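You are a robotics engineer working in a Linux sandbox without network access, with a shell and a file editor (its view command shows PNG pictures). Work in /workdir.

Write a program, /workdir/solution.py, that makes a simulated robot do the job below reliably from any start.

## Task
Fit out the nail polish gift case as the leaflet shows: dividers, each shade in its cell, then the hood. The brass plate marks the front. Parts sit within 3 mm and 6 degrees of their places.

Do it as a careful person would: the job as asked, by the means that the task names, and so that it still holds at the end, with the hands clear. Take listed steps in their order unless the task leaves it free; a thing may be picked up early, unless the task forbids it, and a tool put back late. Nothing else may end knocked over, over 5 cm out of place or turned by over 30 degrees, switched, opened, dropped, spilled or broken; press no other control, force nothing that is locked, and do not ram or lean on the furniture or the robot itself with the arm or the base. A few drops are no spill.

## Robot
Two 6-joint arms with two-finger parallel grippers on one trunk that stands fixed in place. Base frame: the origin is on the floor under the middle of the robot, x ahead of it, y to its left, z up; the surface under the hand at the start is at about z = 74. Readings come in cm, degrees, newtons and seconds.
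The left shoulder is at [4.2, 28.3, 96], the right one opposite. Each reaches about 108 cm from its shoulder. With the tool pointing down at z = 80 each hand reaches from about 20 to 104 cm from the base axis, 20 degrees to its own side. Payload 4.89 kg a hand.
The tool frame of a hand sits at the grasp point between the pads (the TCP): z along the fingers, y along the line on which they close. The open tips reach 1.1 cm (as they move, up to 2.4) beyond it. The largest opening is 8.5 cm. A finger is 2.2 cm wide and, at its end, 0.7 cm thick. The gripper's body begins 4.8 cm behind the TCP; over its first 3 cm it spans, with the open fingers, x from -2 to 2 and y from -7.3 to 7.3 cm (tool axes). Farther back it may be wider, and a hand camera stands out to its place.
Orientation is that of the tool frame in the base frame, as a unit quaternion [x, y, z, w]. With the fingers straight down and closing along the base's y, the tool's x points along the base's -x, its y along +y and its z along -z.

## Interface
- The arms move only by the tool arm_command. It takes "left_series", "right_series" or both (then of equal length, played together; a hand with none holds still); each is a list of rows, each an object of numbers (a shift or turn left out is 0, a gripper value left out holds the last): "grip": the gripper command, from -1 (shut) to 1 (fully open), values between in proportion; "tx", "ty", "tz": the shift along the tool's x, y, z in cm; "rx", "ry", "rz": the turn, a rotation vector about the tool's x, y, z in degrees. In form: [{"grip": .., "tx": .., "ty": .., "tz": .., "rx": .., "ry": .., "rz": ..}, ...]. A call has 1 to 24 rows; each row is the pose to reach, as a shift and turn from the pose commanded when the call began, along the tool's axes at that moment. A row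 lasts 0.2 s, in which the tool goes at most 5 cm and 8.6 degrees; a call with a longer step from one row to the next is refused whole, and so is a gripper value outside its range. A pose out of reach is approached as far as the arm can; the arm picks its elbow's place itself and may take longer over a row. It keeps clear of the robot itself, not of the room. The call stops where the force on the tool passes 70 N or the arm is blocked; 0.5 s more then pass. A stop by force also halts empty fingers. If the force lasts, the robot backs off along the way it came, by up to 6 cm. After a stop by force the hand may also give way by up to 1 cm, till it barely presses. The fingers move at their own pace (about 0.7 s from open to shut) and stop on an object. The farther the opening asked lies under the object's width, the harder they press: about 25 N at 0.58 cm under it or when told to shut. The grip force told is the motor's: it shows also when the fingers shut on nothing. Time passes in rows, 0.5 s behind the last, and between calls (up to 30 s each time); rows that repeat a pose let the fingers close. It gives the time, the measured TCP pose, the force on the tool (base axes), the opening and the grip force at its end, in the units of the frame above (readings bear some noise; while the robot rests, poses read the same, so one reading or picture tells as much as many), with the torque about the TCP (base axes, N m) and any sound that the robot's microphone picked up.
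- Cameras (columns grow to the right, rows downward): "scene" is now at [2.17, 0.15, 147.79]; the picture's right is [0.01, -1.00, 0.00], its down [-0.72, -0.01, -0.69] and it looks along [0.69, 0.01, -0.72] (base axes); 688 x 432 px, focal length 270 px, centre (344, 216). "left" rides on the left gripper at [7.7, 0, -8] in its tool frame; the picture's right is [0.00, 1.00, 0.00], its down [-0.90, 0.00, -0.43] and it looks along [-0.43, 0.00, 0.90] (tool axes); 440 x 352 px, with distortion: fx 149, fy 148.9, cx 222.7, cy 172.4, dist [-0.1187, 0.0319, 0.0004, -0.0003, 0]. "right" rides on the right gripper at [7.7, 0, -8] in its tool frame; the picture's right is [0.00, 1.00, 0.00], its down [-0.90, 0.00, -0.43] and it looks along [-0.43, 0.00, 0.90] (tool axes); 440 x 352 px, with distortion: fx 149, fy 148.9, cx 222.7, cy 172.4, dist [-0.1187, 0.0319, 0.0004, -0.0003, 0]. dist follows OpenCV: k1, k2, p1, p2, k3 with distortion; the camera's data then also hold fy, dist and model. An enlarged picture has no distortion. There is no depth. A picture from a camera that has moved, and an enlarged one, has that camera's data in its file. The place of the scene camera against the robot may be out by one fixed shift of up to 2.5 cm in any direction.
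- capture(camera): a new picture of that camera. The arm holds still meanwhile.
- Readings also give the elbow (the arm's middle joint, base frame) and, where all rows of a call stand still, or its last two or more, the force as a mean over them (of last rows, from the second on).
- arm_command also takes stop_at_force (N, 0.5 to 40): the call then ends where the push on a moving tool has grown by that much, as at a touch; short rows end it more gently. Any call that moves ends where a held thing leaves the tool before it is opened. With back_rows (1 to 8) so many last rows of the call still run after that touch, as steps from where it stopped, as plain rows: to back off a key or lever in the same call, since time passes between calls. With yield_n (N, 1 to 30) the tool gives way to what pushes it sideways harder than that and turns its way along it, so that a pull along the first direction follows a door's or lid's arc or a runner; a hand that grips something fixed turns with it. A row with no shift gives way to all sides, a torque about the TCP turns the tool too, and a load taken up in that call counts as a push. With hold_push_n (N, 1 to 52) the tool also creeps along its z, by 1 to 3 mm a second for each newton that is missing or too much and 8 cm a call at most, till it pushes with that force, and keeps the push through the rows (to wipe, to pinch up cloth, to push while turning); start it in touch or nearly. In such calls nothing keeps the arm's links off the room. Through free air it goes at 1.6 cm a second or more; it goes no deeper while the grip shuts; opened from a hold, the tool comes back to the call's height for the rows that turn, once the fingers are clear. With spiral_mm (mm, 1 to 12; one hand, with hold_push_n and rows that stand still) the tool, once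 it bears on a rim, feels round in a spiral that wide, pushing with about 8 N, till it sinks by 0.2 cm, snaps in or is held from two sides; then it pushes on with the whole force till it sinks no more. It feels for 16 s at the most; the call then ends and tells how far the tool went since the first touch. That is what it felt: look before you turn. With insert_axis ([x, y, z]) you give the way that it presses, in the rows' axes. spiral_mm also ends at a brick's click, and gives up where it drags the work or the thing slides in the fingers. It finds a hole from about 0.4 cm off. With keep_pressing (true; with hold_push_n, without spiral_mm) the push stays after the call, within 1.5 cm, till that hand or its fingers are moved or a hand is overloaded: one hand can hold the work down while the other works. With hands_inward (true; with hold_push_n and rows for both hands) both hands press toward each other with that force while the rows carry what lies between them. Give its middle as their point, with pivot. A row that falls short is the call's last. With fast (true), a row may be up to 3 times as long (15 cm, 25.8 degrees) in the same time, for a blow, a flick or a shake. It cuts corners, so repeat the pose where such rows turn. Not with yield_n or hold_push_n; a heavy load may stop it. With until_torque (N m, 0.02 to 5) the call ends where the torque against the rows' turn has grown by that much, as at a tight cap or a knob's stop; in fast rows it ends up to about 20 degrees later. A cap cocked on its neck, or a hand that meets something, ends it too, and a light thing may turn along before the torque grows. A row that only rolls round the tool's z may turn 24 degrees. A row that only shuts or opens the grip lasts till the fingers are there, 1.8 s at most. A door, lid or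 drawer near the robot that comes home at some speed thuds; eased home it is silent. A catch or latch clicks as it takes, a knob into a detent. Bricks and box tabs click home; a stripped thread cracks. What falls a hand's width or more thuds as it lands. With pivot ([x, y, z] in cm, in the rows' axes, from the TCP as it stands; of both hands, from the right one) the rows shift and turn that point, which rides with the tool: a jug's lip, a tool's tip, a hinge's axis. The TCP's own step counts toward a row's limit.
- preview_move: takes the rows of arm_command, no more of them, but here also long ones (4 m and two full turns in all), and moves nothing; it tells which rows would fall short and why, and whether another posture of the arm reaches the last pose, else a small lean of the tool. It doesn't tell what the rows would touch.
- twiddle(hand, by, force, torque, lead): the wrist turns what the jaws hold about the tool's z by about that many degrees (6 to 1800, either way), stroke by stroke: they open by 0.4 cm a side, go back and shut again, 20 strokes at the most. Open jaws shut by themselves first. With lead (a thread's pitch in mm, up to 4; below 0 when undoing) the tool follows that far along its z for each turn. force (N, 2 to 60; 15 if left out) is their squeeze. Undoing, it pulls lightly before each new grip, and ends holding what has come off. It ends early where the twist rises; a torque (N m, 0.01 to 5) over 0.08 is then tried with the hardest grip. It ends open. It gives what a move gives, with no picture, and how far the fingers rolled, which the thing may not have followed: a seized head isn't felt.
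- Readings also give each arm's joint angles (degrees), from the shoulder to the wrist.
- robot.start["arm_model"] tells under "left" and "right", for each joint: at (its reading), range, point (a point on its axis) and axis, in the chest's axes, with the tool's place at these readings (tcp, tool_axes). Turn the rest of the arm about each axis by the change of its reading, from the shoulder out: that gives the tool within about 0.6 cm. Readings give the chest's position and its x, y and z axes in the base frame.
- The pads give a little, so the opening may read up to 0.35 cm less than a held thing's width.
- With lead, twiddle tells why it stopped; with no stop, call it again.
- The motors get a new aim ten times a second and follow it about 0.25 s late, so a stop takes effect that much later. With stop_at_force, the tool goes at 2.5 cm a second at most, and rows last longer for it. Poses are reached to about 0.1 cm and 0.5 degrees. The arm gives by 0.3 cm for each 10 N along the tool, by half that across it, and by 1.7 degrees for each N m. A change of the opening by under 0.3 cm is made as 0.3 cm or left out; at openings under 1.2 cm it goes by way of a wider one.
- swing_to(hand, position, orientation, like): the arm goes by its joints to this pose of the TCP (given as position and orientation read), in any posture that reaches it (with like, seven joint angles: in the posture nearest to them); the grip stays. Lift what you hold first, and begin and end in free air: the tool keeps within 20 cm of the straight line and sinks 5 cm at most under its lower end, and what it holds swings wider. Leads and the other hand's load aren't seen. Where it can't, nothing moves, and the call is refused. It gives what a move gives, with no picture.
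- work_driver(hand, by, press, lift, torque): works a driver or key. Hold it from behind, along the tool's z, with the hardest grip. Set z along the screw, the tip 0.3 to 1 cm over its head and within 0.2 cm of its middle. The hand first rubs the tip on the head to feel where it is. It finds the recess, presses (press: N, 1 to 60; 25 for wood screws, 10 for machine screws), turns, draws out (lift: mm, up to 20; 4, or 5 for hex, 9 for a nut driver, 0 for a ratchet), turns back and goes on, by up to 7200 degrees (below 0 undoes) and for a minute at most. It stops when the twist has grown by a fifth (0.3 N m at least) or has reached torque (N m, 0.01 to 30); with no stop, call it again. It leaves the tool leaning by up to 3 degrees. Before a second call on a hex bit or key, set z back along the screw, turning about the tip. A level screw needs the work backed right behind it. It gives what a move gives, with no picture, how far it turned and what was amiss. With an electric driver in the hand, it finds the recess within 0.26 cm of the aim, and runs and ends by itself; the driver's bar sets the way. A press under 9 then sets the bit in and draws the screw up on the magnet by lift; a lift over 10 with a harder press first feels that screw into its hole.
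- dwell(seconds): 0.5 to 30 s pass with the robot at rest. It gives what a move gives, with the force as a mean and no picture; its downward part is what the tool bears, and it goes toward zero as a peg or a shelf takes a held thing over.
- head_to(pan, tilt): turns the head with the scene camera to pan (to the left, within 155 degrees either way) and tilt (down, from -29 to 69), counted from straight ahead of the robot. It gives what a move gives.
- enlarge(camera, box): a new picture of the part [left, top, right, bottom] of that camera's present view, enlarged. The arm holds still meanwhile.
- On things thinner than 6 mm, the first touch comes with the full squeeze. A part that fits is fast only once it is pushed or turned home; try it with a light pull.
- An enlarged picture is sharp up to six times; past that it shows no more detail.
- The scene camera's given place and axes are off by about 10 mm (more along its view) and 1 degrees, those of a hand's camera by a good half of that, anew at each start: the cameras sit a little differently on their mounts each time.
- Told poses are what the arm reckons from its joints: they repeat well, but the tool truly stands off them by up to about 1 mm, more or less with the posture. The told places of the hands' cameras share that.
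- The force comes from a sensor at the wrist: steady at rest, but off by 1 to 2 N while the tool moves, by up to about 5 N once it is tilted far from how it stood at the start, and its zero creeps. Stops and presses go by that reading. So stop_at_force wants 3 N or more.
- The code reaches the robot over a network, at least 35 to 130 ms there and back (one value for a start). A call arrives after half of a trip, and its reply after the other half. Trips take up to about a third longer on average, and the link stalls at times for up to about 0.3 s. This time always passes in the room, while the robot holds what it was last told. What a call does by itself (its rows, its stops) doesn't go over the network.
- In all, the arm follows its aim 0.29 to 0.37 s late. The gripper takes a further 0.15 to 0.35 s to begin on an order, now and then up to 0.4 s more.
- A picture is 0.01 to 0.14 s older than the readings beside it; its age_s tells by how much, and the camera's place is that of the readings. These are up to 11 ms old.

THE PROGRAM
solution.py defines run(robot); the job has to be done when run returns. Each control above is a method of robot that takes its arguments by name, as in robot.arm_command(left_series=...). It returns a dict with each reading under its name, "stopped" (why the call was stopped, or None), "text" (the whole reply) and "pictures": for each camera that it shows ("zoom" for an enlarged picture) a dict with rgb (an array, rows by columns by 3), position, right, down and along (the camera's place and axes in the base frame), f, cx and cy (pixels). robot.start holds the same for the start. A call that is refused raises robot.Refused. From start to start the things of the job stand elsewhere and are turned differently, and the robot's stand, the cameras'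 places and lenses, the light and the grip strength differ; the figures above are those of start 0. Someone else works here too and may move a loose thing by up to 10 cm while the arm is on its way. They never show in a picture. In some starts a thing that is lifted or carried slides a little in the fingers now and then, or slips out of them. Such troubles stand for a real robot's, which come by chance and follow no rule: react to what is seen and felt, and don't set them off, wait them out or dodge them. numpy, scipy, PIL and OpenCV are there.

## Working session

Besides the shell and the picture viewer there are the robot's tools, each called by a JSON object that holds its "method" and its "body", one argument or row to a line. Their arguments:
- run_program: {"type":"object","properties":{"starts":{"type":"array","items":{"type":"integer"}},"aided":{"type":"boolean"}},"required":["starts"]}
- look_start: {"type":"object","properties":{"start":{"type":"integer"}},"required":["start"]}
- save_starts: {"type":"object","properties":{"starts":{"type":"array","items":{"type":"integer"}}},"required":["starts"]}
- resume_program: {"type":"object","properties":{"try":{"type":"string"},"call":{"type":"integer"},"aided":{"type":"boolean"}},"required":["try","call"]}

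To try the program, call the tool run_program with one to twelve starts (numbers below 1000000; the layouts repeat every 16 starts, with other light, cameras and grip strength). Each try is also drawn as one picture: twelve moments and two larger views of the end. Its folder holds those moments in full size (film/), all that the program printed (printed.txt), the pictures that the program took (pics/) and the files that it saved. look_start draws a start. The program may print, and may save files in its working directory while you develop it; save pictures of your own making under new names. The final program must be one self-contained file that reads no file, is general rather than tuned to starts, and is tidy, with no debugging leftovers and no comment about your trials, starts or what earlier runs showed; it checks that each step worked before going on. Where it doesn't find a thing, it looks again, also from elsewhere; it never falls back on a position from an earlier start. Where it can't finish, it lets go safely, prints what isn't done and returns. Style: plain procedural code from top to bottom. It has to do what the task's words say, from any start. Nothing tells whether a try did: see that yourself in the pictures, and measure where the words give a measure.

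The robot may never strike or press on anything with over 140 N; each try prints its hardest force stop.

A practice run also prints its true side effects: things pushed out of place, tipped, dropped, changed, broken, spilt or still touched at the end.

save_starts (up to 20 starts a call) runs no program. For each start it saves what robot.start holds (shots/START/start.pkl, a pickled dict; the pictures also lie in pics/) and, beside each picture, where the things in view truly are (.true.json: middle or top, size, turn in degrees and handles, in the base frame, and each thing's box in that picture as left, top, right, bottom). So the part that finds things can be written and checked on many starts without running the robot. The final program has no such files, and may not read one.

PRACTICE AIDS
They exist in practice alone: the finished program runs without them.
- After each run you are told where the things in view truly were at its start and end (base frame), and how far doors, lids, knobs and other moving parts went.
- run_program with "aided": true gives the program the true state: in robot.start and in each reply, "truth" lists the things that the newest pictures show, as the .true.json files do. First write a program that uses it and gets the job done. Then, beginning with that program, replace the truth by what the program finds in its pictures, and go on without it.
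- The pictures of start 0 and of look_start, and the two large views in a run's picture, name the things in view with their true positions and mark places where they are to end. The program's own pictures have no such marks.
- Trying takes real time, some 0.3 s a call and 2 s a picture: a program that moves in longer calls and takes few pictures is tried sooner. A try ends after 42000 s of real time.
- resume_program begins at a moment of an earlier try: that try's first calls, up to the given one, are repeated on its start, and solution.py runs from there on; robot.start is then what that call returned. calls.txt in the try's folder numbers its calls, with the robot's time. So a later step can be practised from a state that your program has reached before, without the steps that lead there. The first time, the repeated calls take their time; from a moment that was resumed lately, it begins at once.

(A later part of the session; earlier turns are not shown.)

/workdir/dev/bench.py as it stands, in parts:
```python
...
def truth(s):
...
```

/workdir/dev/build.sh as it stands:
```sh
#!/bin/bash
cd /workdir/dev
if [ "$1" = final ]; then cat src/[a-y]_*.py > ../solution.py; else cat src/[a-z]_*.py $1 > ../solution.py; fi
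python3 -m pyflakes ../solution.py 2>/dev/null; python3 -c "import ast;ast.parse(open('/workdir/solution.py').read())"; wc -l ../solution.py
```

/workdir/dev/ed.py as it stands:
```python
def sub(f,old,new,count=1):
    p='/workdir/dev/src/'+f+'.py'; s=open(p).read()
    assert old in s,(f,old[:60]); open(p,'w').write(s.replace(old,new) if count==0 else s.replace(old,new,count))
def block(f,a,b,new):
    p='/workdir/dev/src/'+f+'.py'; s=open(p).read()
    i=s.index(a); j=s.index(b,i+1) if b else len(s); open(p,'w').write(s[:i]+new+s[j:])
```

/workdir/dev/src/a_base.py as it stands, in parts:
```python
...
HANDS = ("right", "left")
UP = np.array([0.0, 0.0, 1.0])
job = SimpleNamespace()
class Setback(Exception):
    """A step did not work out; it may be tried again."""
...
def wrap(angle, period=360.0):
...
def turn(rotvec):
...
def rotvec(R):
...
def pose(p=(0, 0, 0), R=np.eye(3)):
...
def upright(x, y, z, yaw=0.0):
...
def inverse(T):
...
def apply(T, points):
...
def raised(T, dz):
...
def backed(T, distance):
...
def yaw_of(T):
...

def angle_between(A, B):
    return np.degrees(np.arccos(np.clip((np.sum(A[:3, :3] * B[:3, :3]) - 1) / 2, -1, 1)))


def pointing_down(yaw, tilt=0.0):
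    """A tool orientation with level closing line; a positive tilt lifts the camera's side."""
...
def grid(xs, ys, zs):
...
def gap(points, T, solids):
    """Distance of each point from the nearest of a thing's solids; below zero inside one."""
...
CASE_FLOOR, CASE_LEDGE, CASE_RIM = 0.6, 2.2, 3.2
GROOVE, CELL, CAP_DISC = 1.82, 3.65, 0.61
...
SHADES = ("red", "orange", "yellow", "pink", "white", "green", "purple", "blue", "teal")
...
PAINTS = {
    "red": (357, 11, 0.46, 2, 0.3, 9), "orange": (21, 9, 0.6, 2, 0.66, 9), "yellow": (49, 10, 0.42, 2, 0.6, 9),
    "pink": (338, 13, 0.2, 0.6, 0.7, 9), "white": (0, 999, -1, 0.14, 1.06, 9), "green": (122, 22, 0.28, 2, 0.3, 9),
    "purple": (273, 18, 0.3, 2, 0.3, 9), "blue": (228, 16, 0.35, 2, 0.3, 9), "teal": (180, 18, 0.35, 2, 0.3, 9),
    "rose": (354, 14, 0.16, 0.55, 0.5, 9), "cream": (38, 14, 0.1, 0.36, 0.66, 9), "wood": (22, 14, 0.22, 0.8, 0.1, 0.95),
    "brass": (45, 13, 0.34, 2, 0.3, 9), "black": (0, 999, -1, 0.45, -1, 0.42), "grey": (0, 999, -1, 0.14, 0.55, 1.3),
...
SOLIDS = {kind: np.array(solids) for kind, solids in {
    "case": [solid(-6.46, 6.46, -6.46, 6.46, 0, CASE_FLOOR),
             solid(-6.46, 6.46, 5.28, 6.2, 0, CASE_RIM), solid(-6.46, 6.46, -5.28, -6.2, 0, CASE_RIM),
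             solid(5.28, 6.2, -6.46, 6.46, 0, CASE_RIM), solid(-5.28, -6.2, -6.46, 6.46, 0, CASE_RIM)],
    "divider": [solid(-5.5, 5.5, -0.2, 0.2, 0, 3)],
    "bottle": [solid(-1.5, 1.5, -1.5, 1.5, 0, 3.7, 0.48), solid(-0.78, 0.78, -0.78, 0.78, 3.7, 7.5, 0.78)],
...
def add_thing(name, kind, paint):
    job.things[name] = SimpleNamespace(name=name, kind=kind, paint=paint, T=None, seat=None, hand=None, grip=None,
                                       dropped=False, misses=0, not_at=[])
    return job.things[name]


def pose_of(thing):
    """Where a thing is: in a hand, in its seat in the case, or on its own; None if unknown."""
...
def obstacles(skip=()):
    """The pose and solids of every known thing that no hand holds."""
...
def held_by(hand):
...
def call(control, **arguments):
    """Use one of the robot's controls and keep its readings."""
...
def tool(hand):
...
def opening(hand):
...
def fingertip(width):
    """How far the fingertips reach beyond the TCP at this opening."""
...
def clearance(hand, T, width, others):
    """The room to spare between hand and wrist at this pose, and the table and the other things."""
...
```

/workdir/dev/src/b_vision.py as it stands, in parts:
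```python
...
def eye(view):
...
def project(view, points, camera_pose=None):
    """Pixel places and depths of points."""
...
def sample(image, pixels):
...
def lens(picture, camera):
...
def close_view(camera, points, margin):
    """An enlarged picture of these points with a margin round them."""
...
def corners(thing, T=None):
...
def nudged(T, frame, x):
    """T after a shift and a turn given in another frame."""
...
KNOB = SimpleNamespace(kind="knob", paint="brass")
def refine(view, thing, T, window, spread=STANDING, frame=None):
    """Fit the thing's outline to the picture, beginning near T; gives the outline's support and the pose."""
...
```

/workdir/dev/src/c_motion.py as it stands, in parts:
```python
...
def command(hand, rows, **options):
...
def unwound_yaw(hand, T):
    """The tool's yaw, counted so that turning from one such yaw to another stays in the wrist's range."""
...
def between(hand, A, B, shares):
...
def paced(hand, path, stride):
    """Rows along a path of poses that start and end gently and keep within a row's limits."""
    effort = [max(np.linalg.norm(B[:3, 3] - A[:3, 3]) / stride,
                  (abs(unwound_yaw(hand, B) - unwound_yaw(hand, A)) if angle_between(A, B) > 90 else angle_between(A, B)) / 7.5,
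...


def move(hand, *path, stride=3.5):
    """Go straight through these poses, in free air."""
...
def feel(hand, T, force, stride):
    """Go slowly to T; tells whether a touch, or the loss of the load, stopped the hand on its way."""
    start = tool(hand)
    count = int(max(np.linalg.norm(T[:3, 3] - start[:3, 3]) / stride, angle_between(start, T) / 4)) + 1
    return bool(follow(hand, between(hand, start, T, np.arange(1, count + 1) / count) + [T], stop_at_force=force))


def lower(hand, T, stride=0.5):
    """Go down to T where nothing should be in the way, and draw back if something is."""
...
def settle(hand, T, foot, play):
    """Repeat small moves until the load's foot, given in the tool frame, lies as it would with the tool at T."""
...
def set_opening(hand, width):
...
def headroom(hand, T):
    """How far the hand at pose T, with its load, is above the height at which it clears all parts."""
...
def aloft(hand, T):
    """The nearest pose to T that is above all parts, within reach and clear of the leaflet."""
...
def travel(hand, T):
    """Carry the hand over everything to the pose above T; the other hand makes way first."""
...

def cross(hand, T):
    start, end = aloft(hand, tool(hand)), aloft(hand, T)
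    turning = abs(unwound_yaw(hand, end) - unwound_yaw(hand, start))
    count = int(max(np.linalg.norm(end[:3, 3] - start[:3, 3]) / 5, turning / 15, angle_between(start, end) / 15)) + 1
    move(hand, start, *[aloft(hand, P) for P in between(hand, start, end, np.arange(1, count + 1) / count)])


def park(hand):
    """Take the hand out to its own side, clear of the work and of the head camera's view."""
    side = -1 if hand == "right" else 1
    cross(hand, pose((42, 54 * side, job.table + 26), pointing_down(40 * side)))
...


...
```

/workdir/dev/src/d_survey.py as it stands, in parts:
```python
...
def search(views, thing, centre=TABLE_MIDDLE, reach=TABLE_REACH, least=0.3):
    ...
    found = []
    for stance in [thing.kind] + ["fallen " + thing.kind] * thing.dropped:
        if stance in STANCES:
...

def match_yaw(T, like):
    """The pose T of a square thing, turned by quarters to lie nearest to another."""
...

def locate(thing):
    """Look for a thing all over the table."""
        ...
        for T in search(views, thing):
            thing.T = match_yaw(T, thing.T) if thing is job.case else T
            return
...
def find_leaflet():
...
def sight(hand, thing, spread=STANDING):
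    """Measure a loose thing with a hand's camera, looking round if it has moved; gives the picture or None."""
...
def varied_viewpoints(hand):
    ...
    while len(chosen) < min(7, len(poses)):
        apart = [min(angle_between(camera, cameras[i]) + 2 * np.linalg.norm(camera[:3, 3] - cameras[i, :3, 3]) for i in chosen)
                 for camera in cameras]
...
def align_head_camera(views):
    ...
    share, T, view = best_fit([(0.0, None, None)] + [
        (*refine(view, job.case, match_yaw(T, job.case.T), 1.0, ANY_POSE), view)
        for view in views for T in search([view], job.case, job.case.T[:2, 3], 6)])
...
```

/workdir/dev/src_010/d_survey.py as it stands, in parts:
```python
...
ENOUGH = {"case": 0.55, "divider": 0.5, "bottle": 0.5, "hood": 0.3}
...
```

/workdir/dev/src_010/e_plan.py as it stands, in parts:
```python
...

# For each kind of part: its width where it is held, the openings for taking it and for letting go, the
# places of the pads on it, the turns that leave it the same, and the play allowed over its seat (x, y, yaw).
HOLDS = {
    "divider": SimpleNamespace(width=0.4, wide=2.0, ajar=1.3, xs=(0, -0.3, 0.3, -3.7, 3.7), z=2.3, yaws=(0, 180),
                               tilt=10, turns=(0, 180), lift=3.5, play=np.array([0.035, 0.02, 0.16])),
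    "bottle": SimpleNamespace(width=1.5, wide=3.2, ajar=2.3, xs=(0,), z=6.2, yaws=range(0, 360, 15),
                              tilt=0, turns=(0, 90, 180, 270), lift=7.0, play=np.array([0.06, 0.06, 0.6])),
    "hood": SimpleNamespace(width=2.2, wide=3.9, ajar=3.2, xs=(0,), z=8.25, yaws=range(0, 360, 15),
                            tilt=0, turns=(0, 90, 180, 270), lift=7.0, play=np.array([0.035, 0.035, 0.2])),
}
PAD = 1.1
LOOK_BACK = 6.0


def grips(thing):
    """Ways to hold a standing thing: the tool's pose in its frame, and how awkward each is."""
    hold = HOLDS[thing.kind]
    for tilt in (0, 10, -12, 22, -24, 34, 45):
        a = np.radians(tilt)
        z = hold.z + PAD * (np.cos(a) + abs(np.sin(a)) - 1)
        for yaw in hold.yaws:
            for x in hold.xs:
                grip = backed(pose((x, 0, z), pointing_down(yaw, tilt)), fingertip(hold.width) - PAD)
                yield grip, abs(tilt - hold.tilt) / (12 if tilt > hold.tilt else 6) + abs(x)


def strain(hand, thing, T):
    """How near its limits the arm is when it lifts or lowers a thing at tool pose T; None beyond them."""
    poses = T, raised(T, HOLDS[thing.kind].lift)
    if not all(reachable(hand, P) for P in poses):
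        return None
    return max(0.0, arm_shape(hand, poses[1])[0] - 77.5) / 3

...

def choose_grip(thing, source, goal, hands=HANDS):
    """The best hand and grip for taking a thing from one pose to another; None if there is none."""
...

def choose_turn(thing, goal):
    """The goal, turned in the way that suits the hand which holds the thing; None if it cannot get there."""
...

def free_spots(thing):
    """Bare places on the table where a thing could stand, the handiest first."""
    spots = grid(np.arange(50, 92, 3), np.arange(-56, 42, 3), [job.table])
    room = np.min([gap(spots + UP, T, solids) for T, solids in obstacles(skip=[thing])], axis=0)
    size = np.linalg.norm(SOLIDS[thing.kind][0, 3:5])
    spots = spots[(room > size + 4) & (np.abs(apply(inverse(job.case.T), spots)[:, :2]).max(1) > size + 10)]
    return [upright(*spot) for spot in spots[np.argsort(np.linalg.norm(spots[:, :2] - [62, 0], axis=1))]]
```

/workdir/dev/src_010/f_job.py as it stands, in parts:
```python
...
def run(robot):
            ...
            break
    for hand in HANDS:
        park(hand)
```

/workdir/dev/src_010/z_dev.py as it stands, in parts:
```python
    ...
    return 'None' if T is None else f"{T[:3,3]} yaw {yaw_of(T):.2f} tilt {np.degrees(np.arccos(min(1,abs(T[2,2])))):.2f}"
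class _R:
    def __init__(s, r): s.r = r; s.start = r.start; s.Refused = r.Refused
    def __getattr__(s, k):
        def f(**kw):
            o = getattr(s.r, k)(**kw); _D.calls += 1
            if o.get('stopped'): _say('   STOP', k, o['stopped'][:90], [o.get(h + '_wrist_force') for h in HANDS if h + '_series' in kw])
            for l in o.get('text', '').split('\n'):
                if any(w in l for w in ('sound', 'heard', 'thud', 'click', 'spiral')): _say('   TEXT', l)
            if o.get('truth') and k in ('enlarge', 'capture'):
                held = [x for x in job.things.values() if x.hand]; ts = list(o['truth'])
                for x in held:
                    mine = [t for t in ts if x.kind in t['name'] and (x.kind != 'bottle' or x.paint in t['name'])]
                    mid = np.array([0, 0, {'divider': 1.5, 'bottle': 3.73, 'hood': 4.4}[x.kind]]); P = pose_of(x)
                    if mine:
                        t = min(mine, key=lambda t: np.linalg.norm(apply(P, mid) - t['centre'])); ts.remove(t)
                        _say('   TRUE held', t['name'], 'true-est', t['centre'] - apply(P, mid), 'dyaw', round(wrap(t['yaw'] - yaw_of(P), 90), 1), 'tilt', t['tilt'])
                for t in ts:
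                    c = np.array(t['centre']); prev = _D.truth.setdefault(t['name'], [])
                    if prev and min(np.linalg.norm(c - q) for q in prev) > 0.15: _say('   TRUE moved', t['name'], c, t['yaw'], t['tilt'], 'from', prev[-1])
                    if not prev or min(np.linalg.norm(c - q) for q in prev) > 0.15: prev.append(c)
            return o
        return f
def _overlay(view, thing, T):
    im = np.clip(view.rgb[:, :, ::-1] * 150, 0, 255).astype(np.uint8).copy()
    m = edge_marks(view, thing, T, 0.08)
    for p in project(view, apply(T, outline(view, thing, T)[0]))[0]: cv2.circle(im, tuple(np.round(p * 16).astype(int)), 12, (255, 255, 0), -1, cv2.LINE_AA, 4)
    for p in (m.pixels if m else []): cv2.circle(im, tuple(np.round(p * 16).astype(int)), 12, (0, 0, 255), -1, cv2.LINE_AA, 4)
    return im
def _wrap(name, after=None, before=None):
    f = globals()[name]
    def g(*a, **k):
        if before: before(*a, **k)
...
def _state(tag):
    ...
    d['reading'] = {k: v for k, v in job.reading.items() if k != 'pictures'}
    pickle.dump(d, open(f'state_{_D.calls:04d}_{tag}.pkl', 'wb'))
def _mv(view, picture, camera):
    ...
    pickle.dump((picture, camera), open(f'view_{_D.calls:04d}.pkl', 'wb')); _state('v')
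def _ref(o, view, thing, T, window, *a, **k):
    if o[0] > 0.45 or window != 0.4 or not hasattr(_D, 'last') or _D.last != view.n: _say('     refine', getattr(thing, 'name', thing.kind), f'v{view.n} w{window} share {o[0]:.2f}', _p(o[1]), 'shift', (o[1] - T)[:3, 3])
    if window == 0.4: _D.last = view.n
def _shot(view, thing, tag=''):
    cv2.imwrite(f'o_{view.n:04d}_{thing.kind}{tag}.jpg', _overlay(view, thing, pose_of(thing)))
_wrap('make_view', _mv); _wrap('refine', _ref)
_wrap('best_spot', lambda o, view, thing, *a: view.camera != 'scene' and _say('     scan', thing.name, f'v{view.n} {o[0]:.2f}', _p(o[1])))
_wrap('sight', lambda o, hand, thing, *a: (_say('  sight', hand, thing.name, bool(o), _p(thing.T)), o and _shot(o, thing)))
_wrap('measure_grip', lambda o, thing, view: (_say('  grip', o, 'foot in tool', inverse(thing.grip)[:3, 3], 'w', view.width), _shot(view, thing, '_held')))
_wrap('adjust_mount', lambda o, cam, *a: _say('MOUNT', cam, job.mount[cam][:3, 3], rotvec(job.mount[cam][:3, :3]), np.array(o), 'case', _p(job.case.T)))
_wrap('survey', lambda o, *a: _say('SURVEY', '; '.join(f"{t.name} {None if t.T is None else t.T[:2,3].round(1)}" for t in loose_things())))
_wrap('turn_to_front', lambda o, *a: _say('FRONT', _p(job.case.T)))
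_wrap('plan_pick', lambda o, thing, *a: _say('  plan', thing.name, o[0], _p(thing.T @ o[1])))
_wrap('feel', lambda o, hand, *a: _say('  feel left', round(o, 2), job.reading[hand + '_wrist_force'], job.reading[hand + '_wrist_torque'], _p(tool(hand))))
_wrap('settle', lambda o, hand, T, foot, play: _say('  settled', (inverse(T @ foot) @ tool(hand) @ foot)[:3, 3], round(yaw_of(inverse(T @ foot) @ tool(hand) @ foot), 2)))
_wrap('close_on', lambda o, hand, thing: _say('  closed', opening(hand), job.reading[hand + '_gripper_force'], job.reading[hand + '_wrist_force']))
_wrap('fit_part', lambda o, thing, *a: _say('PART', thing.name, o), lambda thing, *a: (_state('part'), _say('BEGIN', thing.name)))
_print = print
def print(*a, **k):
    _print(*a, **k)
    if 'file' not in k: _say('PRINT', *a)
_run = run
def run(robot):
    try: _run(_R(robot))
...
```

```bash
cd /workdir/dev; cat > e.py <<'E'
from ed import *
sub('a_base','dropped=False, misses=0, not_at=[])','astray=False, not_at=[], plan=None, failed=[], misses=0)')
sub('a_base','''def angle_between''','''def distance_between(A, B):
    return np.linalg.norm(A[:3, 3] - B[:3, 3])


def angle_between''')
sub('d_survey','thing.dropped','thing.astray',0)
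block('d_survey','def match_yaw','def locate','''def alike(thing, T):
    """Of the poses in which a standing thing looks as it does at T, the nearest to its last one."""
    if thing.T is None or T[2, 2] < 0.9:
        return T
    period = 180 if thing.kind == "divider" else 90
    return T @ upright(0, 0, 0, period * round(wrap(yaw_of(thing.T) - yaw_of(T)) / period))


''')
sub('d_survey','match_yaw(T, thing.T) if thing is job.case else T','alike(thing, T)',0)
sub('d_survey','match_yaw(T, job.case.T)','alike(job.case, T)')
sub('c_motion','np.linalg.norm(B[:3, 3] - A[:3, 3])','distance_between(A, B)')
sub('c_motion','np.linalg.norm(T[:3, 3] - start[:3, 3])','distance_between(start, T)')
block('c_motion','def cross','def park','''def cross(hand, T):
    here = tool(hand)
    clear = raised(here, np.clip(-headroom(hand, here), 0, 3))
    start, end = aloft(hand, clear), aloft(hand, T)
    turning = abs(unwound_yaw(hand, end) - unwound_yaw(hand, start))
    count = int(max(distance_between(start, end) / 5, turning / 15, angle_between(start, end) / 15)) + 1
    move(hand, clear, start, *[aloft(hand, P) for P in between(hand, start, end, np.arange(1, count + 1) / count)])


''')
sub('d_survey','2 * np.linalg.norm(camera[:3, 3] - cameras[i, :3, 3])','2 * distance_between(camera, cameras[i])')
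block('e_plan','# For each kind of part','def strain','''# For each kind of part:
#   width, wide, ajar: the opening when it is held, before it is taken, and to let it go
#   xs, z, yaws, tilt: where the pads may sit on it, how the tool may be turned, and its best lean
#   turns: the turns that leave it the same
#   lift, hover, rim: heights above its seat: clear of its neighbours, for lining up, and where it enters
#   play: how far it may be off when it enters (x, y, yaw); slack: how far it may have slid in the fingers
HOLDS = {
    "divider": SimpleNamespace(width=0.4, wide=2.0, ajar=1.3, xs=(0, -0.3, 0.3, -3.7, 3.7), z=2.3, yaws=(0, 180), tilt=10,
                               turns=(0, 180), lift=4.4, hover=4.4, rim=2.6, play=np.array([0.08, 0.04, 0.35]), slack=1.0),
    "bottle": SimpleNamespace(width=1.5, wide=3.2, ajar=2.3, xs=(0,), z=6.0, yaws=range(0, 360, 15), tilt=0,
                              turns=(0, 90, 180, 270), lift=7.0, hover=4.8, rim=2.6, play=np.array([0.11, 0.11, 1.2]), slack=2.0),
    "hood": SimpleNamespace(width=2.2, wide=3.9, ajar=3.2, xs=(0,), z=8.25, yaws=range(0, 360, 15), tilt=0,
                            turns=(0, 90, 180, 270), lift=7.0, hover=2.6, rim=1.0, play=np.array([0.08, 0.08, 0.4]), slack=0.3),
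}
PAD = 1.1


def grips(thing, source):
    """Ways to hold a thing that rests at this pose: the tool's pose in its frame, and how awkward each is."""
    hold = HOLDS[thing.kind]

    def grip(x, z, yaw, tilt):
        return backed(pose((x, 0, z), pointing_down(yaw, tilt)), fingertip(hold.width) - PAD)

    if source[2, 2] < 0.9:
        return [(grip(0.45, hold.z, 180, tilt), abs(tilt + 45) / 10) for tilt in (-45, -35, -55)]
    return [(grip(x, hold.z + PAD * (np.cos(np.radians(tilt)) + abs(np.sin(np.radians(tilt))) - 1), yaw, tilt),
             abs(tilt - hold.tilt) / (12 if tilt > hold.tilt else 6) + abs(x))
            for tilt in (0, 10, -12, 22, -24, 34, 45) for yaw in hold.yaws for x in hold.xs]


''')
block('e_plan','def choose_grip','def choose_turn','''def choose_grip(thing, source, goal):
    """The best hand and grip for taking a thing from one pose to another; None if there is none."""
    hold = HOLDS[thing.kind]
    options = []
    for hand in HANDS:
        here = tool(hand)
        for grip, cost in grips(thing, source):
            take = source @ grip
            start = strain(hand, thing, take)
            if start is None:
                continue
            cost += start + angle_between(here, take) / 120 + (0.6 if job.parked[hand] else 0)
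            cost += sum(plan.hand == hand and angle_between(plan.take, take) < 25 for plan in thing.failed)
            for quarter in hold.turns:
                put = goal @ upright(0, 0, 0, quarter) @ grip
                end = strain(hand, thing, put)
                if end is not None:
                    turning = abs(unwound_yaw(hand, put) - unwound_yaw(hand, take))
                    options.append(SimpleNamespace(cost=cost + end + turning / 200, hand=hand, grip=grip, take=take, put=put))
    others = obstacles(skip=[thing])
    for plan in sorted(options, key=lambda option: option.cost):
        if (roomy(plan.hand, thing, plan.take, hold.wide, others) and roomy(plan.hand, thing, plan.put, hold.ajar, others)
                and clearance(plan.hand, backed(plan.take, 3), hold.wide, others) > 0):
            return plan
    return None


''')
block('e_plan','def free_spots',None,'''def free_spots(thing):
    """Bare places on the table where a thing could stand, the handiest first."""
    spots = grid(np.arange(50, 90, 3), np.arange(-56, 42, 3), [job.table])
    room = np.min([gap(spots + UP, T, solids) for T, solids in obstacles(skip=[thing])], axis=0)
    size = np.linalg.norm(SOLIDS[thing.kind][0, 3:5])
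    spots = spots[(room > size + 3.5) & (gap(spots + UP, job.case.T, SOLIDS["case"]) > size + 6)]
    return [upright(*spot) for spot in spots[np.argsort(np.linalg.norm(spots[:, :2] - [64, -4], axis=1))]]


def plan_pick(thing, goal):
    """A hand and grip that take the thing to its goal, or else to a place from which the next grip can."""
    plan = choose_grip(thing, thing.T, goal)
    for spot in [] if plan else free_spots(thing)[:8]:
        plan = plan or choose_grip(thing, spot, goal) and choose_grip(thing, thing.T, spot)
    if not plan:
        raise Setback("no hand can take it from where it is")
    return plan
''')
open('/workdir/dev/src/f_job.py','w').write('''

# ------------------------------------------------------------------ taking a part

LOOK_BACK, LAST_LOOK = 6.0, 3.2
CASE_ON_TABLE = np.array([2, 2, 0.06, 0.1, 0.1, 20])


def holding(thing):
    return abs(opening(thing.hand) - HOLDS[thing.kind].width) < 0.25


def lose(thing):
    thing.hand, thing.seat, thing.T, thing.astray = None, None, None, True


def approach(thing, goal):
    """Bring a hand over the thing and measure it from there; gives the plan for taking it."""
    thing.plan = plan_pick(thing, goal)
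    for _ in range(4):
        hand = thing.plan.hand
        set_opening(hand, HOLDS[thing.kind].wide)
        travel(hand, backed(thing.plan.take, LOOK_BACK))
        if not sight(hand, thing):
            thing.not_at.append(thing.T)
            lose(thing)
            raise Setback("it is not where it was")
        thing.plan = plan_pick(thing, goal)
        look = aloft(hand, backed(thing.plan.take, LOOK_BACK))
        if thing.plan.hand == hand and distance_between(tool(hand), look) < 2.5 and angle_between(tool(hand), look) < 20:
            return thing.plan
    raise Setback("no grip suits it")


def case_in_place(hand):
    """Measure the case from where the hand is; gives the picture, or None if the case has moved."""
    before = job.case.T
    view = sight(hand, job.case, CASE_ON_TABLE)
    if not view:
        locate(job.case)
    return view if distance_between(job.case.T, before) < 1 and angle_between(job.case.T, before) < 5 else None


def close_on(hand, thing):
    """Shut the fingers on the thing that stands between them, which centres it, and lift it."""
    hold, grip = HOLDS[thing.kind], inverse(thing.T) @ tool(hand)
    command(hand, [{"grip": -1.0}])
    if abs(opening(hand) - hold.width) > 0.25:
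        set_opening(hand, hold.wide)
        raise Setback("the fingers did not shut on it")
    pads = apply(grip, [0, 0, fingertip(opening(hand)) - PAD])
    if thing.kind == "divider":
        grip = upright(0, -pads[1], 0) @ nudged(grip, pose(pads), [0, 0, 0, 0, 0, -wrap(yaw_of(grip), 180)])
    else:
        grip = pose(-(pads @ grip[:3, 1]) * grip[:3, 1]) @ grip
    thing.hand, thing.grip = hand, grip
    move(hand, raised(tool(hand), 1.0), raised(tool(hand), hold.lift), stride=1.5)


def pick(thing, seat):
    plan = approach(thing, job.case.T @ seat)
    hand = plan.hand
    if thing is job.hood and distance_between(plan.put @ inverse(plan.grip), job.case.T @ seat) < 1:
        # The hood's glass will veil the case, so the case is measured now, from where the hand will be.
        travel(hand, raised(plan.put, HOLDS["hood"].hover))
        if not case_in_place(hand):
            raise Setback("the case has moved")
        travel(hand, backed(plan.take, LOOK_BACK))
    lower(hand, backed(plan.take, LAST_LOOK))
    if not sight(hand, thing) or distance_between(thing.T @ plan.grip, plan.take) > 0.6:
        raise Setback("it has moved")
    take = thing.T @ plan.grip
    move(hand, backed(take, LAST_LOOK - 0.3))
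    lower(hand, take, 0.4)
    close_on(hand, thing)


# ------------------------------------------------------------------ placing a part

# Shifts, in units of the play, with which a part that meets the rim of its seat is tried again.
PECKS = ((0, 0), (0, 1), (0, -1), (1, 0), (-1, 0), (0, 0), (1, 1), (-1, -1), (1, -1), (-1, 1))


def let_go(thing):
    hand, thing.T = thing.hand, pose_of(thing)
    set_opening(hand, HOLDS[thing.kind].ajar)
    thing.hand = None
    cross(hand, tool(hand))


def set_down(thing):
    """Stand the held thing on a bare place of the table."""
    hand = thing.hand
    for spot in free_spots(thing):
        goal = choose_turn(thing, spot)
        if goal is not None:
            travel(hand, goal @ thing.grip)
            lower(hand, raised(goal @ thing.grip, HOLDS[thing.kind].lift))
            if not feel(hand, raised(goal @ thing.grip, -0.8), 5, 0.25) or not holding(thing):
                raise Setback("it did not come down on the table")
            let_go(thing)
            thing.T = upright(*thing.T[:2, 3], job.table, yaw_of(thing.T))
            return
    raise Setback("there is no room to set it down")


def shades_show(hand):
    """Whether the bottles' caps show their shades where they should; this works through the hood."""
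    view = close_view(hand, corners(job.case), 4.0)
    bottles = [part for part in job.parts if part.kind == "bottle" and part.paint != "white"]
    colours = sample(view.rgb, project(view, np.array([apply(pose_of(part), 7.46 * UP) for part in bottles]))[0])
    hues = cv2.cvtColor(colours[None], cv2.COLOR_RGB2HSV)[0, :, 0]
    return np.sum(np.abs(wrap(hues - [PAINTS[part.paint][0] for part in bottles])) < 22) >= 5


def measure_divider(thing, view):
    """Learn how a held divider lies across the fingers; how far it reaches out is known from taking it."""
    T = view.tool @ inverse(thing.grip)
    share, seen = refine(view, thing, T, 0.25, [0.1, 0.03, 1e-3, 1e-3, 1e-3, 0.15], T)
    off = inverse(T) @ seen
    if share > ENOUGH["divider"] and abs(off[1, 3]) < 0.12:
        thing.grip = inverse(upright(0, off[1, 3], 0, yaw_of(off))) @ thing.grip


def check_below(thing):
    """Make sure that the thing is still in the fingers, and the case still under it."""
    if not holding(thing):
        raise Setback("it has slipped out of the fingers")
    if thing is job.hood:
        if not shades_show(thing.hand):
            set_down(thing)
            raise Setback("the case has moved")
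        return
    view = case_in_place(thing.hand)
    if not view:
        raise Setback("the case has moved")
    if thing.kind == "divider":
        measure_divider(thing, view)


def press_home(thing, seat):
    """Line the thing up over its seat and lower it by touch; tells whether it has come to rest in it."""
    hand, hold = thing.hand, HOLDS[thing.kind]
    aim = job.case.T @ seat @ upright(*(hold.play[:2] * PECKS[thing.misses % len(PECKS)]), hold.hover)
    settle(hand, aim @ thing.grip, inverse(thing.grip), 0.45 * hold.play)
    touched = (feel(hand, raised(tool(hand), hold.rim - 0.4 - hold.hover), 5, 0.1)
               or feel(hand, raised(tool(hand), -hold.rim - 0.4), 6, 0.2))
    short = (inverse(job.case.T @ seat) @ pose_of(thing))[2, 3]
    if touched and holding(thing) and -0.4 < short < hold.slack:
        return True
    move(hand, raised(tool(hand), hold.hover - short), stride=1.0)
    return False


def seen_in_seat(hand, thing):
    """Look whether the thing has stayed in its seat now that the fingers are off it."""
    T = pose_of(thing)
    share, seen = refine(close_view(hand, corners(thing), 2.0), KNOB if thing is job.hood else thing, T, 0.5)
    return share > 0.2 and distance_between(seen, T) < 0.45


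def insert(thing, seat):
    hand, hold = thing.hand, HOLDS[thing.kind]
    goal = choose_turn(thing, job.case.T @ seat)
    if goal is None:
        set_down(thing)
        raise Setback("it has to be taken anew to reach its seat")
    seat = inverse(job.case.T) @ goal
    travel(hand, goal @ thing.grip)
    check_below(thing)
    for height in sorted({hold.lift, hold.hover}, reverse=True):
        lower(hand, raised(job.case.T @ seat @ thing.grip, height))
    for _ in range(5):
        check_below(thing)
        if press_home(thing, seat):
            let_go(thing)
            thing.seat = seat
            if not seen_in_seat(hand, thing):
                thing.seat = None
                raise Setback("it does not show in its seat")
            return
        thing.misses += 1
    set_down(thing)
    raise Setback("it does not go into its seat")


# ------------------------------------------------------------------ the job

def steps():
    """The leaflet's steps: each part with its kind, its paint and its seat in the case."""
    yield "back pink divider", "divider", "rose", upright(0, GROOVE, CASE_FLOOR)
    yield "front pink divider", "divider", "rose", upright(0, -GROOVE, CASE_FLOOR)
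    yield "left cream divider", "divider", "cream", upright(-GROOVE, 0, CASE_FLOOR, 90)
    yield "right cream divider", "divider", "cream", upright(GROOVE, 0, CASE_FLOOR, 90)
    for row in range(3):
        for column in (2, 1, 0):
            shade = SHADES[3 * row + column]
            yield shade + " polish", "bottle", shade, upright(CELL * (column - 1), CELL * (1 - row), CASE_FLOOR)
    yield "hood", "hood", "brass", upright(0, 0, CASE_LEDGE)


def prepare(robot):
    start = robot.start
    job.robot, job.reading, job.things, job.skins = robot, dict(start), {}, {}
    job.table, job.heights = 74.0, {}
    job.shoulder = {hand: np.add(start["chest position"], start["arm_model"][hand]["point"][0]) for hand in HANDS}
    job.parked = dict.fromkeys(HANDS, False)
    job.mount = {camera: np.eye(4) for camera in (*HANDS, "scene")}
    job.lens = {hand: lens(start["pictures"][hand], hand) for hand in HANDS}
    job.case = add_thing("case", "case", "wood")
    job.leaflet = add_thing("leaflet", "leaflet", "paper")
    job.rack = add_thing("rack", "rack", None)
    job.parts = [add_thing(name, kind, paint) for name, kind, paint, _ in steps()]
    job.hood = job.things["hood"]
    call("head_to", pan=-4, tilt=44)
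    job.lens["scene"] = lens(call("capture", camera="scene")["pictures"]["scene"], "scene")


def fit_part(thing, seat):
    try:
        if not thing.hand:
            if thing.T is None:
                locate(thing)
            pick(thing, seat)
        insert(thing, seat)
    except Setback:
        if thing.plan:
            thing.failed.append(thing.plan)
            thing.plan = None
        if thing.hand and not holding(thing):
            lose(thing)
        raise


def persist(what, tries, step, *arguments):
    """Try a step until it works; tells whether it did."""
    for _ in range(tries):
        try:
            step(*arguments)
            return True
        except Setback as setback:
            print(f"{what}: {setback}")
    return False


def run(robot):
    prepare(robot)
    if persist("looking over the table", 4, get_bearings):
        for name, _, _, seat in steps():
            if not persist(name, 10, fit_part, job.things[name], seat):
                break
    for hand in HANDS:
        if held_by(hand):
            persist("setting down", 3, set_down, held_by(hand))
        if not job.parked[hand]:
            persist("drawing back", 3, park, hand)
    left = [part.name for part in job.parts if part.seat is None]
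    print("Not done: " + ", ".join(left) if left else "The gift case is fitted out.")
''')
sub('d_survey','''    for hand in HANDS:
        park(hand)
    find_leaflet()
    locate''','''    for hand in HANDS:
        park(hand)
    find_leaflet()
    locate''')
# ---- dev tail
block('z_dev','class _R:','def _overlay','''class _R:
    def __init__(s, r): s.r = r; s.start = r.start; s.Refused = r.Refused
    def __getattr__(s, k):
        def f(**kw):
            o = getattr(s.r, k)(**kw); _D.calls += 1
            if o.get('stopped'): _say('   STOP', k, o['stopped'][:100], [o.get(h + '_wrist_force') for h in HANDS if h + '_series' in kw])
            for l in o.get('text', '').split('\\n'):
                if any(w in l for w in ('sound', 'heard', 'thud', 'click', 'spiral', 'short')) and 'truth' not in l: _say('   TEXT', l[:150])
            if o.get('truth') and k in ('enlarge', 'capture'):
                _D.now = list(o['truth']); job.reading.update(o)
                held = [x for x in job.things.values() if x.hand]; ts = list(o['truth'])
                for x in held:
                    mine = [t for t in ts if x.kind in t['name'] and (x.kind != 'bottle' or x.paint in t['name'])]
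                    mid = np.array([0, 0, {'divider': 1.5, 'bottle': 3.73, 'hood': 4.4}[x.kind]]); P = pose_of(x)
                    if mine:
                        t = min(mine, key=lambda t: np.linalg.norm(apply(P, mid) - t['centre'])); ts.remove(t)
                        _D.held = t['centre'] - apply(P, mid)
                        _say('   TRUE held', t['name'], 'true-est', _D.held, 'dyaw', round(wrap(t['yaw'] - yaw_of(P), 90), 1), 'tilt', t['tilt'])
                for t in ts:
                    c = np.array(t['centre']); prev = _D.truth.setdefault(t['name'], [])
                    if prev and min(np.linalg.norm(c - q) for q in prev) > 0.15: _say('   TRUE moved', t['name'], c, t['yaw'], t['tilt'], 'from', prev[-1])
                    if not prev or min(np.linalg.norm(c - q) for q in prev) > 0.15: prev.append(c)
            return o
        return f
def _rel(o, thing):
    t = [t for t in getattr(_D, 'now', []) if t['name'] == 'gift case']
    if t and thing.hand and hasattr(_D, 'held'):
        e = _D.held - (np.array(t[0]['centre']) - apply(job.case.T, [0, 0, 1.6]))
        _say('  REL', thing.kind, thing.hand, 'tool-frame', *np.round(turn(-yaw_of(tool(thing.hand)) * UP) @ e, 3), 'tilt', round(np.degrees(np.arcsin(tool(thing.hand)[2, 0]))))
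''')
block('z_dev','def _ref(','_print = print','''def _ref(o, view, thing, T, window, *a, **k):
    if window != 0.7 or o[0] > 0.5: _say('     refine', getattr(thing, 'name', thing.kind), f'v{view.n} w{window} share {o[0]:.2f}', _p(o[1]), 'shift', (o[1] - T)[:3, 3], round(wrap(yaw_of(o[1]) - yaw_of(T)), 2))
    _D.view = view
def _shot(view, thing, tag=''):
    cv2.imwrite(f'o_{view.n:04d}_{thing.kind}{tag}.jpg', _overlay(view, thing, pose_of(thing)))
_wrap('make_view', _mv); _wrap('refine', _ref)
_wrap('best_spot', lambda o, view, stance, paint, *a: (view.camera != 'scene' or o[0] > 0.15) and _say('     scan', stance, paint, f'v{view.n} {o[0]:.2f}', _p(o[1])))
_wrap('sight', lambda o, hand, thing, *a: (_say('  sight', hand, thing.name, bool(o), _p(thing.T)), o and _shot(o, thing)))
_wrap('measure_divider', lambda o, thing, view: (_say('  grip foot in tool', inverse(thing.grip)[:3, 3], 'w', view.width), _shot(view, thing, '_held')))
_wrap('adjust_mount', lambda o, cam, *a: _say('MOUNT', cam, job.mount[cam][:3, 3], rotvec(job.mount[cam][:3, :3]), np.array(o), 'case', _p(job.case.T)))
_wrap('survey', lambda o, *a: _say('SURVEY', '; '.join(f"{t.name} {None if t.T is None else t.T[:2,3].round(1)}" for t in job.parts + [job.rack])))
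_wrap('turn_to_front', lambda o, *a: _say('FRONT', _p(job.case.T)))
_wrap('plan_pick', lambda o, thing, *a: _say('  plan', thing.name, o.hand, _p(o.take), 'cost', round(o.cost, 2)))
_wrap('feel', lambda o, hand, T, *a: o and _say('  touch', round(distance_between(T, tool(hand)), 2), job.reading[hand + '_wrist_force'], _p(tool(hand))))
_wrap('settle', lambda o, hand, T, foot, play: _say('  settled', (inverse(T @ foot) @ tool(hand) @ foot)[:3, 3], round(yaw_of(inverse(T @ foot) @ tool(hand) @ foot), 2)))
_wrap('close_on', lambda o, hand, thing: _say('  closed', opening(hand), job.reading[hand + '_gripper_force'], job.reading[hand + '_wrist_force']))
_wrap('check_below', _rel)
_wrap('shades_show', lambda o, hand: _say('  shades', o))
_wrap('press_home', lambda o, thing, seat: _say('HOME' if o else 'MISS', thing.name, (inverse(job.case.T @ seat) @ pose_of(thing))[:3, 3]))
_wrap('seen_in_seat', lambda o, hand, thing: (_say('SEAT', thing.name, o), _shot(_D.view, thing, '_seat')))
_wrap('set_down', lambda o, thing: _say('DOWN', thing.name, _p(thing.T)))
_wrap('fit_part', None, lambda thing, *a: (_state('part'), _say('BEGIN', thing.name)))
''')
sub('z_dev',"    pickle.dump(d, open","    d['truth'] = getattr(_D, 'now', None)\n    pickle.dump(d, open")
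E
python3 e.py && ./build.sh; sed -n '/^def close_view/,/^def corners/p' src/b_vision.py
```

```text
1487 ../solution.py
def close_view(camera, points, margin):
    """An enlarged picture of these points with a margin round them."""
    present = SimpleNamespace(**vars(job.lens[camera]))
    if camera in HANDS:
        present.told = tool(camera) @ CAMERA_PLACE
    pixels, depth = project(present, points)
    middle = (pixels.min(0) + pixels.max(0)) / 2
    half = np.maximum(np.ptp(pixels, axis=0) / 2 + margin * present.focal / depth.mean(), present.size / 12)
    low = np.clip(middle - half, 0, present.size * 5 / 6)
    high = np.clip(middle + half, present.size / 6, present.size)
    reply = call("enlarge", camera=camera, box=[int(round(v)) for v in (*low, *high)])
    return make_view(reply["pictures"]["zoom"], camera)


def corners(thing, T=None):
```

{"method": "run_program", "body": {
  "starts": [5,8,10,12,13],
  "aided": true
}}

```text
start 5: the program ran to its end; ended at 680 s after 372 calls; force stops 0; side effects: none; picture: runs/011_start5/film.png
truly, at the start (base frame, cm): gift case middle [70.2, -13.5, 75.6], turned 168.0 degrees; pink divider middle [80.5, -32.0, 76.1], turned -90.0 degrees; pink divider middle [84.5, -32.0, 76.1], turned -90.0 degrees; cream divider middle [88.5, -32.0, 76.1], turned -90.0 degrees; cream divider middle [92.5, -32.0, 76.1], turned -90.0 degrees; red polish bottle middle [94.7, 8.5, 77.7], turned -3.0 degrees; orange polish bottle middle [77.9, 19.4, 77.7], turned -155.0 degrees; yellow polish bottle middle [98.1, 2.3, 77.7], turned -120.0 degrees; pink polish bottle middle [91.1, -7.7, 77.7], turned 71.0 degrees; white polish bottle middle [86.9, 2.0, 77.7], turned 4.0 degrees; green polish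 bottle middle [82.5, -9.2, 77.7], turned 178.0 degrees; purple polish bottle middle [92.9, -14.9, 77.7], turned 157.0 degrees; blue polish bottle middle [87.2, 16.3, 77.7], turned -119.0 degrees; teal polish bottle middle [93.1, 16.8, 77.7], turned 150.0 degrees; clear hood middle [66.6, -38.5, 78.4], turned -161.0 degrees
truly, at the end (base frame, cm): gift case middle [70.2, -13.5, 75.6], turned 168.0 degrees; pink divider middle [69.8, -15.3, 76.1], turned -12.0 degrees; pink divider middle [70.6, -11.8, 76.1], turned -12.0 degrees; cream divider middle [68.4, -13.2, 76.1], turned -102.0 degrees; cream divider middle [72.0, -13.9, 76.1], turned -102.0 degrees; red polish bottle middle [73.0, -17.9, 78.3], turned -13.0 degrees; orange polish bottle middle [69.4, -17.1, 78.3], turned 171.0 degrees; yellow polish bottle middle [65.9, -16.3, 78.3], turned -102.0 degrees; pink polish bottle middle [73.8, -14.3, 78.3], turned 77.0 degrees; white polish bottle middle [70.2, -13.5, 78.3], turned -12.0 degrees; green polish bottle middle [66.7, -12.7, 78.3], turned 169.0 degrees; purple polish bottle middle [74.7, -10.7, 78.3], turned 167.0 degrees; blue polish bottle middle [71.0, -10.0, 78.3], turned -102.0 degrees; teal polish bottle middle [67.4, -9.3, 78.3], turned 74.0 degrees; clear hood middle [70.2, -13.5, 80.6], turned 168.0 degrees
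right cream divider: it has moved
red polish: it has to be taken anew to reach its seat
The gift case is fitted out.

start 8: the program ran to its end; ended at 653 s after 359 calls; force stops 0; side effects: none; picture: runs/011_start8/film.png
truly, at the start (base frame, cm): gift case middle [80.4, 0.6, 75.6], turned -90.0 degrees; pink divider middle [75.5, -17.0, 76.1], turned -90.0 degrees; pink divider middle [79.5, -17.0, 76.1], turned -90.0 degrees; cream divider middle [83.5, -17.0, 76.1], turned -90.0 degrees; cream divider middle [87.5, -17.0, 76.1], turned -90.0 degrees; red polish bottle middle [82.0, 18.8, 77.7], turned 120.0 degrees; orange polish bottle middle [78.4, 27.0, 77.7], turned -168.0 degrees; yellow polish bottle middle [97.6, 1.2, 77.7], turned 101.0 degrees; pink polish bottle middle [62.7, 4.1, 77.7], turned -32.0 degrees; white polish bottle middle [96.7, 16.7, 77.7], turned -154.0 degrees; green polish bottle middle [89.7, 18.1, 77.7], turned 146.0 degrees; purple polish bottle middle [91.4, 2.9, 77.7], turned 121.0 degrees; blue polish bottle middle [74.4, 19.2, 77.7], turned -70.0 degrees; teal polish bottle middle [68.7, -7.1, 77.7], turned -50.0 degrees; clear hood middle [94.9, -38.8, 78.4], turned 147.0 degrees
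truly, at the end (base frame, cm): gift case middle [77.2, -4.0, 75.6], turned -82.0 degrees; pink divider middle [79.0, -3.8, 76.1], turned -82.0 degrees; pink divider middle [75.4, -4.3, 76.1], turned -82.0 degrees; cream divider middle [77.4, -5.8, 76.1], turned 8.0 degrees; cream divider middle [76.9, -2.2, 76.1], turned -172.0 degrees; red polish bottle middle [80.2, 0.2, 78.3], turned 98.0 degrees; orange polish bottle middle [80.7, -3.6, 78.3], turned -171.0 degrees; yellow polish bottle middle [81.2, -7.2, 78.3], turned 98.0 degrees; pink polish bottle middle [76.7, -0.4, 78.3], turned 8.0 degrees; white polish bottle middle [77.2, -4.0, 78.3], turned -171.0 degrees; green polish bottle middle [77.7, -7.7, 78.3], turned -171.0 degrees; purple polish bottle middle [73.1, -0.9, 78.3], turned 99.0 degrees; blue polish bottle middle [73.6, -4.5, 78.3], turned -85.0 degrees; teal polish bottle middle [74.1, -8.2, 78.3], turned -82.0 degrees; clear hood middle [77.1, -4.0, 80.6], turned -172.0 degrees
The gift case is fitted out.

start 10: the program ran to its end; ended at 708 s after 395 calls; force stops 0; side effects: none; picture: runs/011_start10/film.png
truly, at the start (base frame, cm): gift case middle [74.7, -5.7, 75.6], turned 84.0 degrees; pink divider middle [80.5, -22.0, 76.1], turned -90.0 degrees; pink divider middle [84.5, -22.0, 76.1], turned -90.0 degrees; cream divider middle [88.5, -22.0, 76.1], turned -90.0 degrees; cream divider middle [92.5, -22.0, 76.1], turned -90.0 degrees; red polish bottle middle [88.4, -4.2, 77.7], turned 24.0 degrees; orange polish bottle middle [80.0, 17.8, 77.7], turned -46.0 degrees; yellow polish bottle middle [88.4, 12.4, 77.7], turned -61.0 degrees; pink polish bottle middle [106.3, 14.6, 77.7], turned 46.0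 degrees; white polish bottle middle [77.8, 8.7, 77.7], turned 120.0 degrees; green polish bottle middle [94.3, -9.7, 77.7], turned 62.0 degrees; purple polish bottle middle [70.2, 15.6, 77.7], turned -87.0 degrees; blue polish bottle middle [94.2, 6.5, 77.7], turned -28.0 degrees; teal polish bottle middle [62.7, 19.6, 77.7], turned 162.0 degrees; clear hood middle [83.2, -50.5, 78.4], turned 171.0 degrees
truly, at the end (base frame, cm): gift case middle [71.4, -10.3, 75.6], turned 87.0 degrees; pink divider middle [69.6, -10.2, 76.1], turned -93.0 degrees; pink divider middle [73.2, -10.4, 76.1], turned -93.0 degrees; cream divider middle [71.5, -8.5, 76.1], turned -3.0 degrees; cream divider middle [71.3, -12.1, 76.1], turned -3.0 degrees; red polish bottle middle [67.6, -13.7, 78.3], turned 86.0 degrees; orange polish bottle middle [67.7, -10.0, 78.3], turned -3.0 degrees; yellow polish bottle middle [67.9, -6.4, 78.3], turned -92.0 degrees; pink polish bottle middle [71.1, -13.9, 78.3], turned -3.0 degrees; white polish bottle middle [71.4, -10.3, 78.3], turned 87.0 degrees; green polish bottle middle [71.6, -6.6, 78.3], turned 87.0 degrees; purple polish bottle middle [74.7, -14.1, 78.3], turned -94.0 degrees; blue polish bottle middle [75.0, -10.5, 78.3], turned -92.0 degrees; teal polish bottle middle [75.3, -6.9, 78.3], turned 178.0 degrees; clear hood middle [71.3, -10.3, 80.6], turned 177.0 degrees
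pink polish: it has to be taken anew to reach its seat
The gift case is fitted out.

start 12: the program ran to its end; ended at 929 s after 517 calls; force stops 0; side effects: none; picture: runs/011_start12/film.png
truly, at the start (base frame, cm): gift case middle [68.8, -13.0, 75.6], turned -42.0 degrees; pink divider middle [80.5, -32.0, 76.1], turned -90.0 degrees; pink divider middle [84.5, -32.0, 76.1], turned -90.0 degrees; cream divider middle [88.5, -32.0, 76.1], turned -90.0 degrees; cream divider middle [92.5, -32.0, 76.1], turned -90.0 degrees; red polish bottle middle [96.4, -9.1, 77.7], turned 115.0 degrees; orange polish bottle middle [80.2, 13.8, 77.7], turned -121.0 degrees; yellow polish bottle middle [96.9, -18.5, 77.7], turned -113.0 degrees; pink polish bottle middle [91.0, 9.5, 77.7], turned 158.0 degrees; white polish bottle middle [87.5, -3.4, 77.7], turned -24.0 degrees; green polish bottle middle [73.9, -28.5, 77.7], turned 25.0 degrees; purple polish bottle middle [103.6, 2.4, 77.7], turned 99.0 degrees; blue polish bottle middle [83.6, -21.5, 77.7], turned -102.0 degrees; teal polish bottle middle [85.3, 19.5, 77.7], turned -100.0 degrees; clear hood middle [85.7, -49.4, 78.4], turned -52.0 degrees
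truly, at the end (base frame, cm): gift case middle [66.5, -16.6, 75.6], turned -41.0 degrees; pink divider middle [65.3, -18.0, 76.1], turned -41.0 degrees; pink divider middle [67.8, -15.2, 76.1], turned -41.0 degrees; cream divider middle [65.2, -15.3, 76.1], turned 49.0 degrees; cream divider middle [67.9, -17.8, 76.1], turned -131.0 degrees; red polish bottle middle [66.3, -11.4, 78.3], turned 139.0 degrees; orange polish bottle middle [69.0, -13.7, 78.3], turned -131.0 degrees; yellow polish bottle middle [71.8, -16.2, 78.3], turned -131.0 degrees; pink polish bottle middle [63.5, -14.3, 78.5], turned 139.0 degrees; white polish bottle middle [66.3, -16.8, 78.5], turned -41.0 degrees; green polish bottle middle [69.1, -19.2, 78.5], turned 49.0 degrees; purple polish bottle middle [61.3, -16.9, 78.3], turned 138.0 degrees; blue polish bottle middle [64.1, -19.3, 78.3], turned -133.0 degrees; teal polish bottle middle [66.9, -21.7, 78.3], turned -131.0 degrees; clear hood middle [62.4, -21.4, 81.2], turned -42.0 degrees
left cream divider: it does not go into its seat
left cream divider: it does not go into its seat
The gift case is fitted out.

start 13: the program ran to its end; ended at 636 s after 363 calls; force stops 0; side effects: none; picture: runs/011_start13/film.png
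truly, at the start (base frame, cm): gift case middle [91.6, -10.1, 75.6], turned -12.0 degrees; pink divider middle [75.5, -27.0, 76.1], turned -90.0 degrees; pink divider middle [79.5, -27.0, 76.1], turned -90.0 degrees; cream divider middle [83.5, -27.0, 76.1], turned -90.0 degrees; cream divider middle [87.5, -27.0, 76.1], turned -90.0 degrees; red polish bottle middle [63.5, -11.6, 77.7], turned 28.0 degrees; orange polish bottle middle [86.2, 9.0, 77.7], turned 0.0 degrees; yellow polish bottle middle [91.6, 13.5, 77.7], turned -77.0 degrees; pink polish bottle middle [94.4, 3.3, 77.7], turned -169.0 degrees; white polish bottle middle [59.2, -0.8, 77.7], turned -32.0 degrees; green polish bottle middle [75.4, 10.7, 77.7], turned -24.0 degrees; purple polish bottle middle [77.9, -1.3, 77.7], turned -27.0 degrees; blue polish bottle middle [94.3, -21.7, 77.7], turned -97.0 degrees; teal polish bottle middle [73.9, -14.8, 77.7], turned 66.0 degrees; clear hood middle [68.3, -53.3, 78.4], turned 117.0 degrees
truly, at the end (base frame, cm): gift case middle [91.5, -10.1, 75.6], turned -12.0 degrees; pink divider middle [91.9, -8.3, 76.1], turned -12.0 degrees; pink divider middle [91.1, -11.9, 76.1], turned -12.0 degrees; cream divider middle [93.3, -10.5, 76.1], turned -102.0 degrees; cream divider middle [89.7, -9.7, 76.1], turned -102.0 degrees; red polish bottle middle [88.7, -5.8, 78.3], turned -11.0 degrees; orange polish bottle middle [92.2, -6.5, 78.3], turned -13.0 degrees; yellow polish bottle middle [95.8, -7.2, 78.3], turned -102.0 degrees; pink polish bottle middle [87.9, -9.3, 78.3], turned 168.0 degrees; white polish bottle middle [91.5, -10.1, 78.3], turned -12.0 degrees; green polish bottle middle [95.0, -10.9, 78.3], turned -12.0 degrees; purple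 polish bottle middle [87.1, -12.8, 78.3], turned -13.0 degrees; blue polish bottle middle [90.7, -13.6, 78.3], turned -102.0 degrees; teal polish bottle middle [94.3, -14.4, 78.3], turned 77.0 degrees; clear hood middle [91.5, -10.0, 80.6], turned 78.0 degrees
The gift case is fitted out.
```

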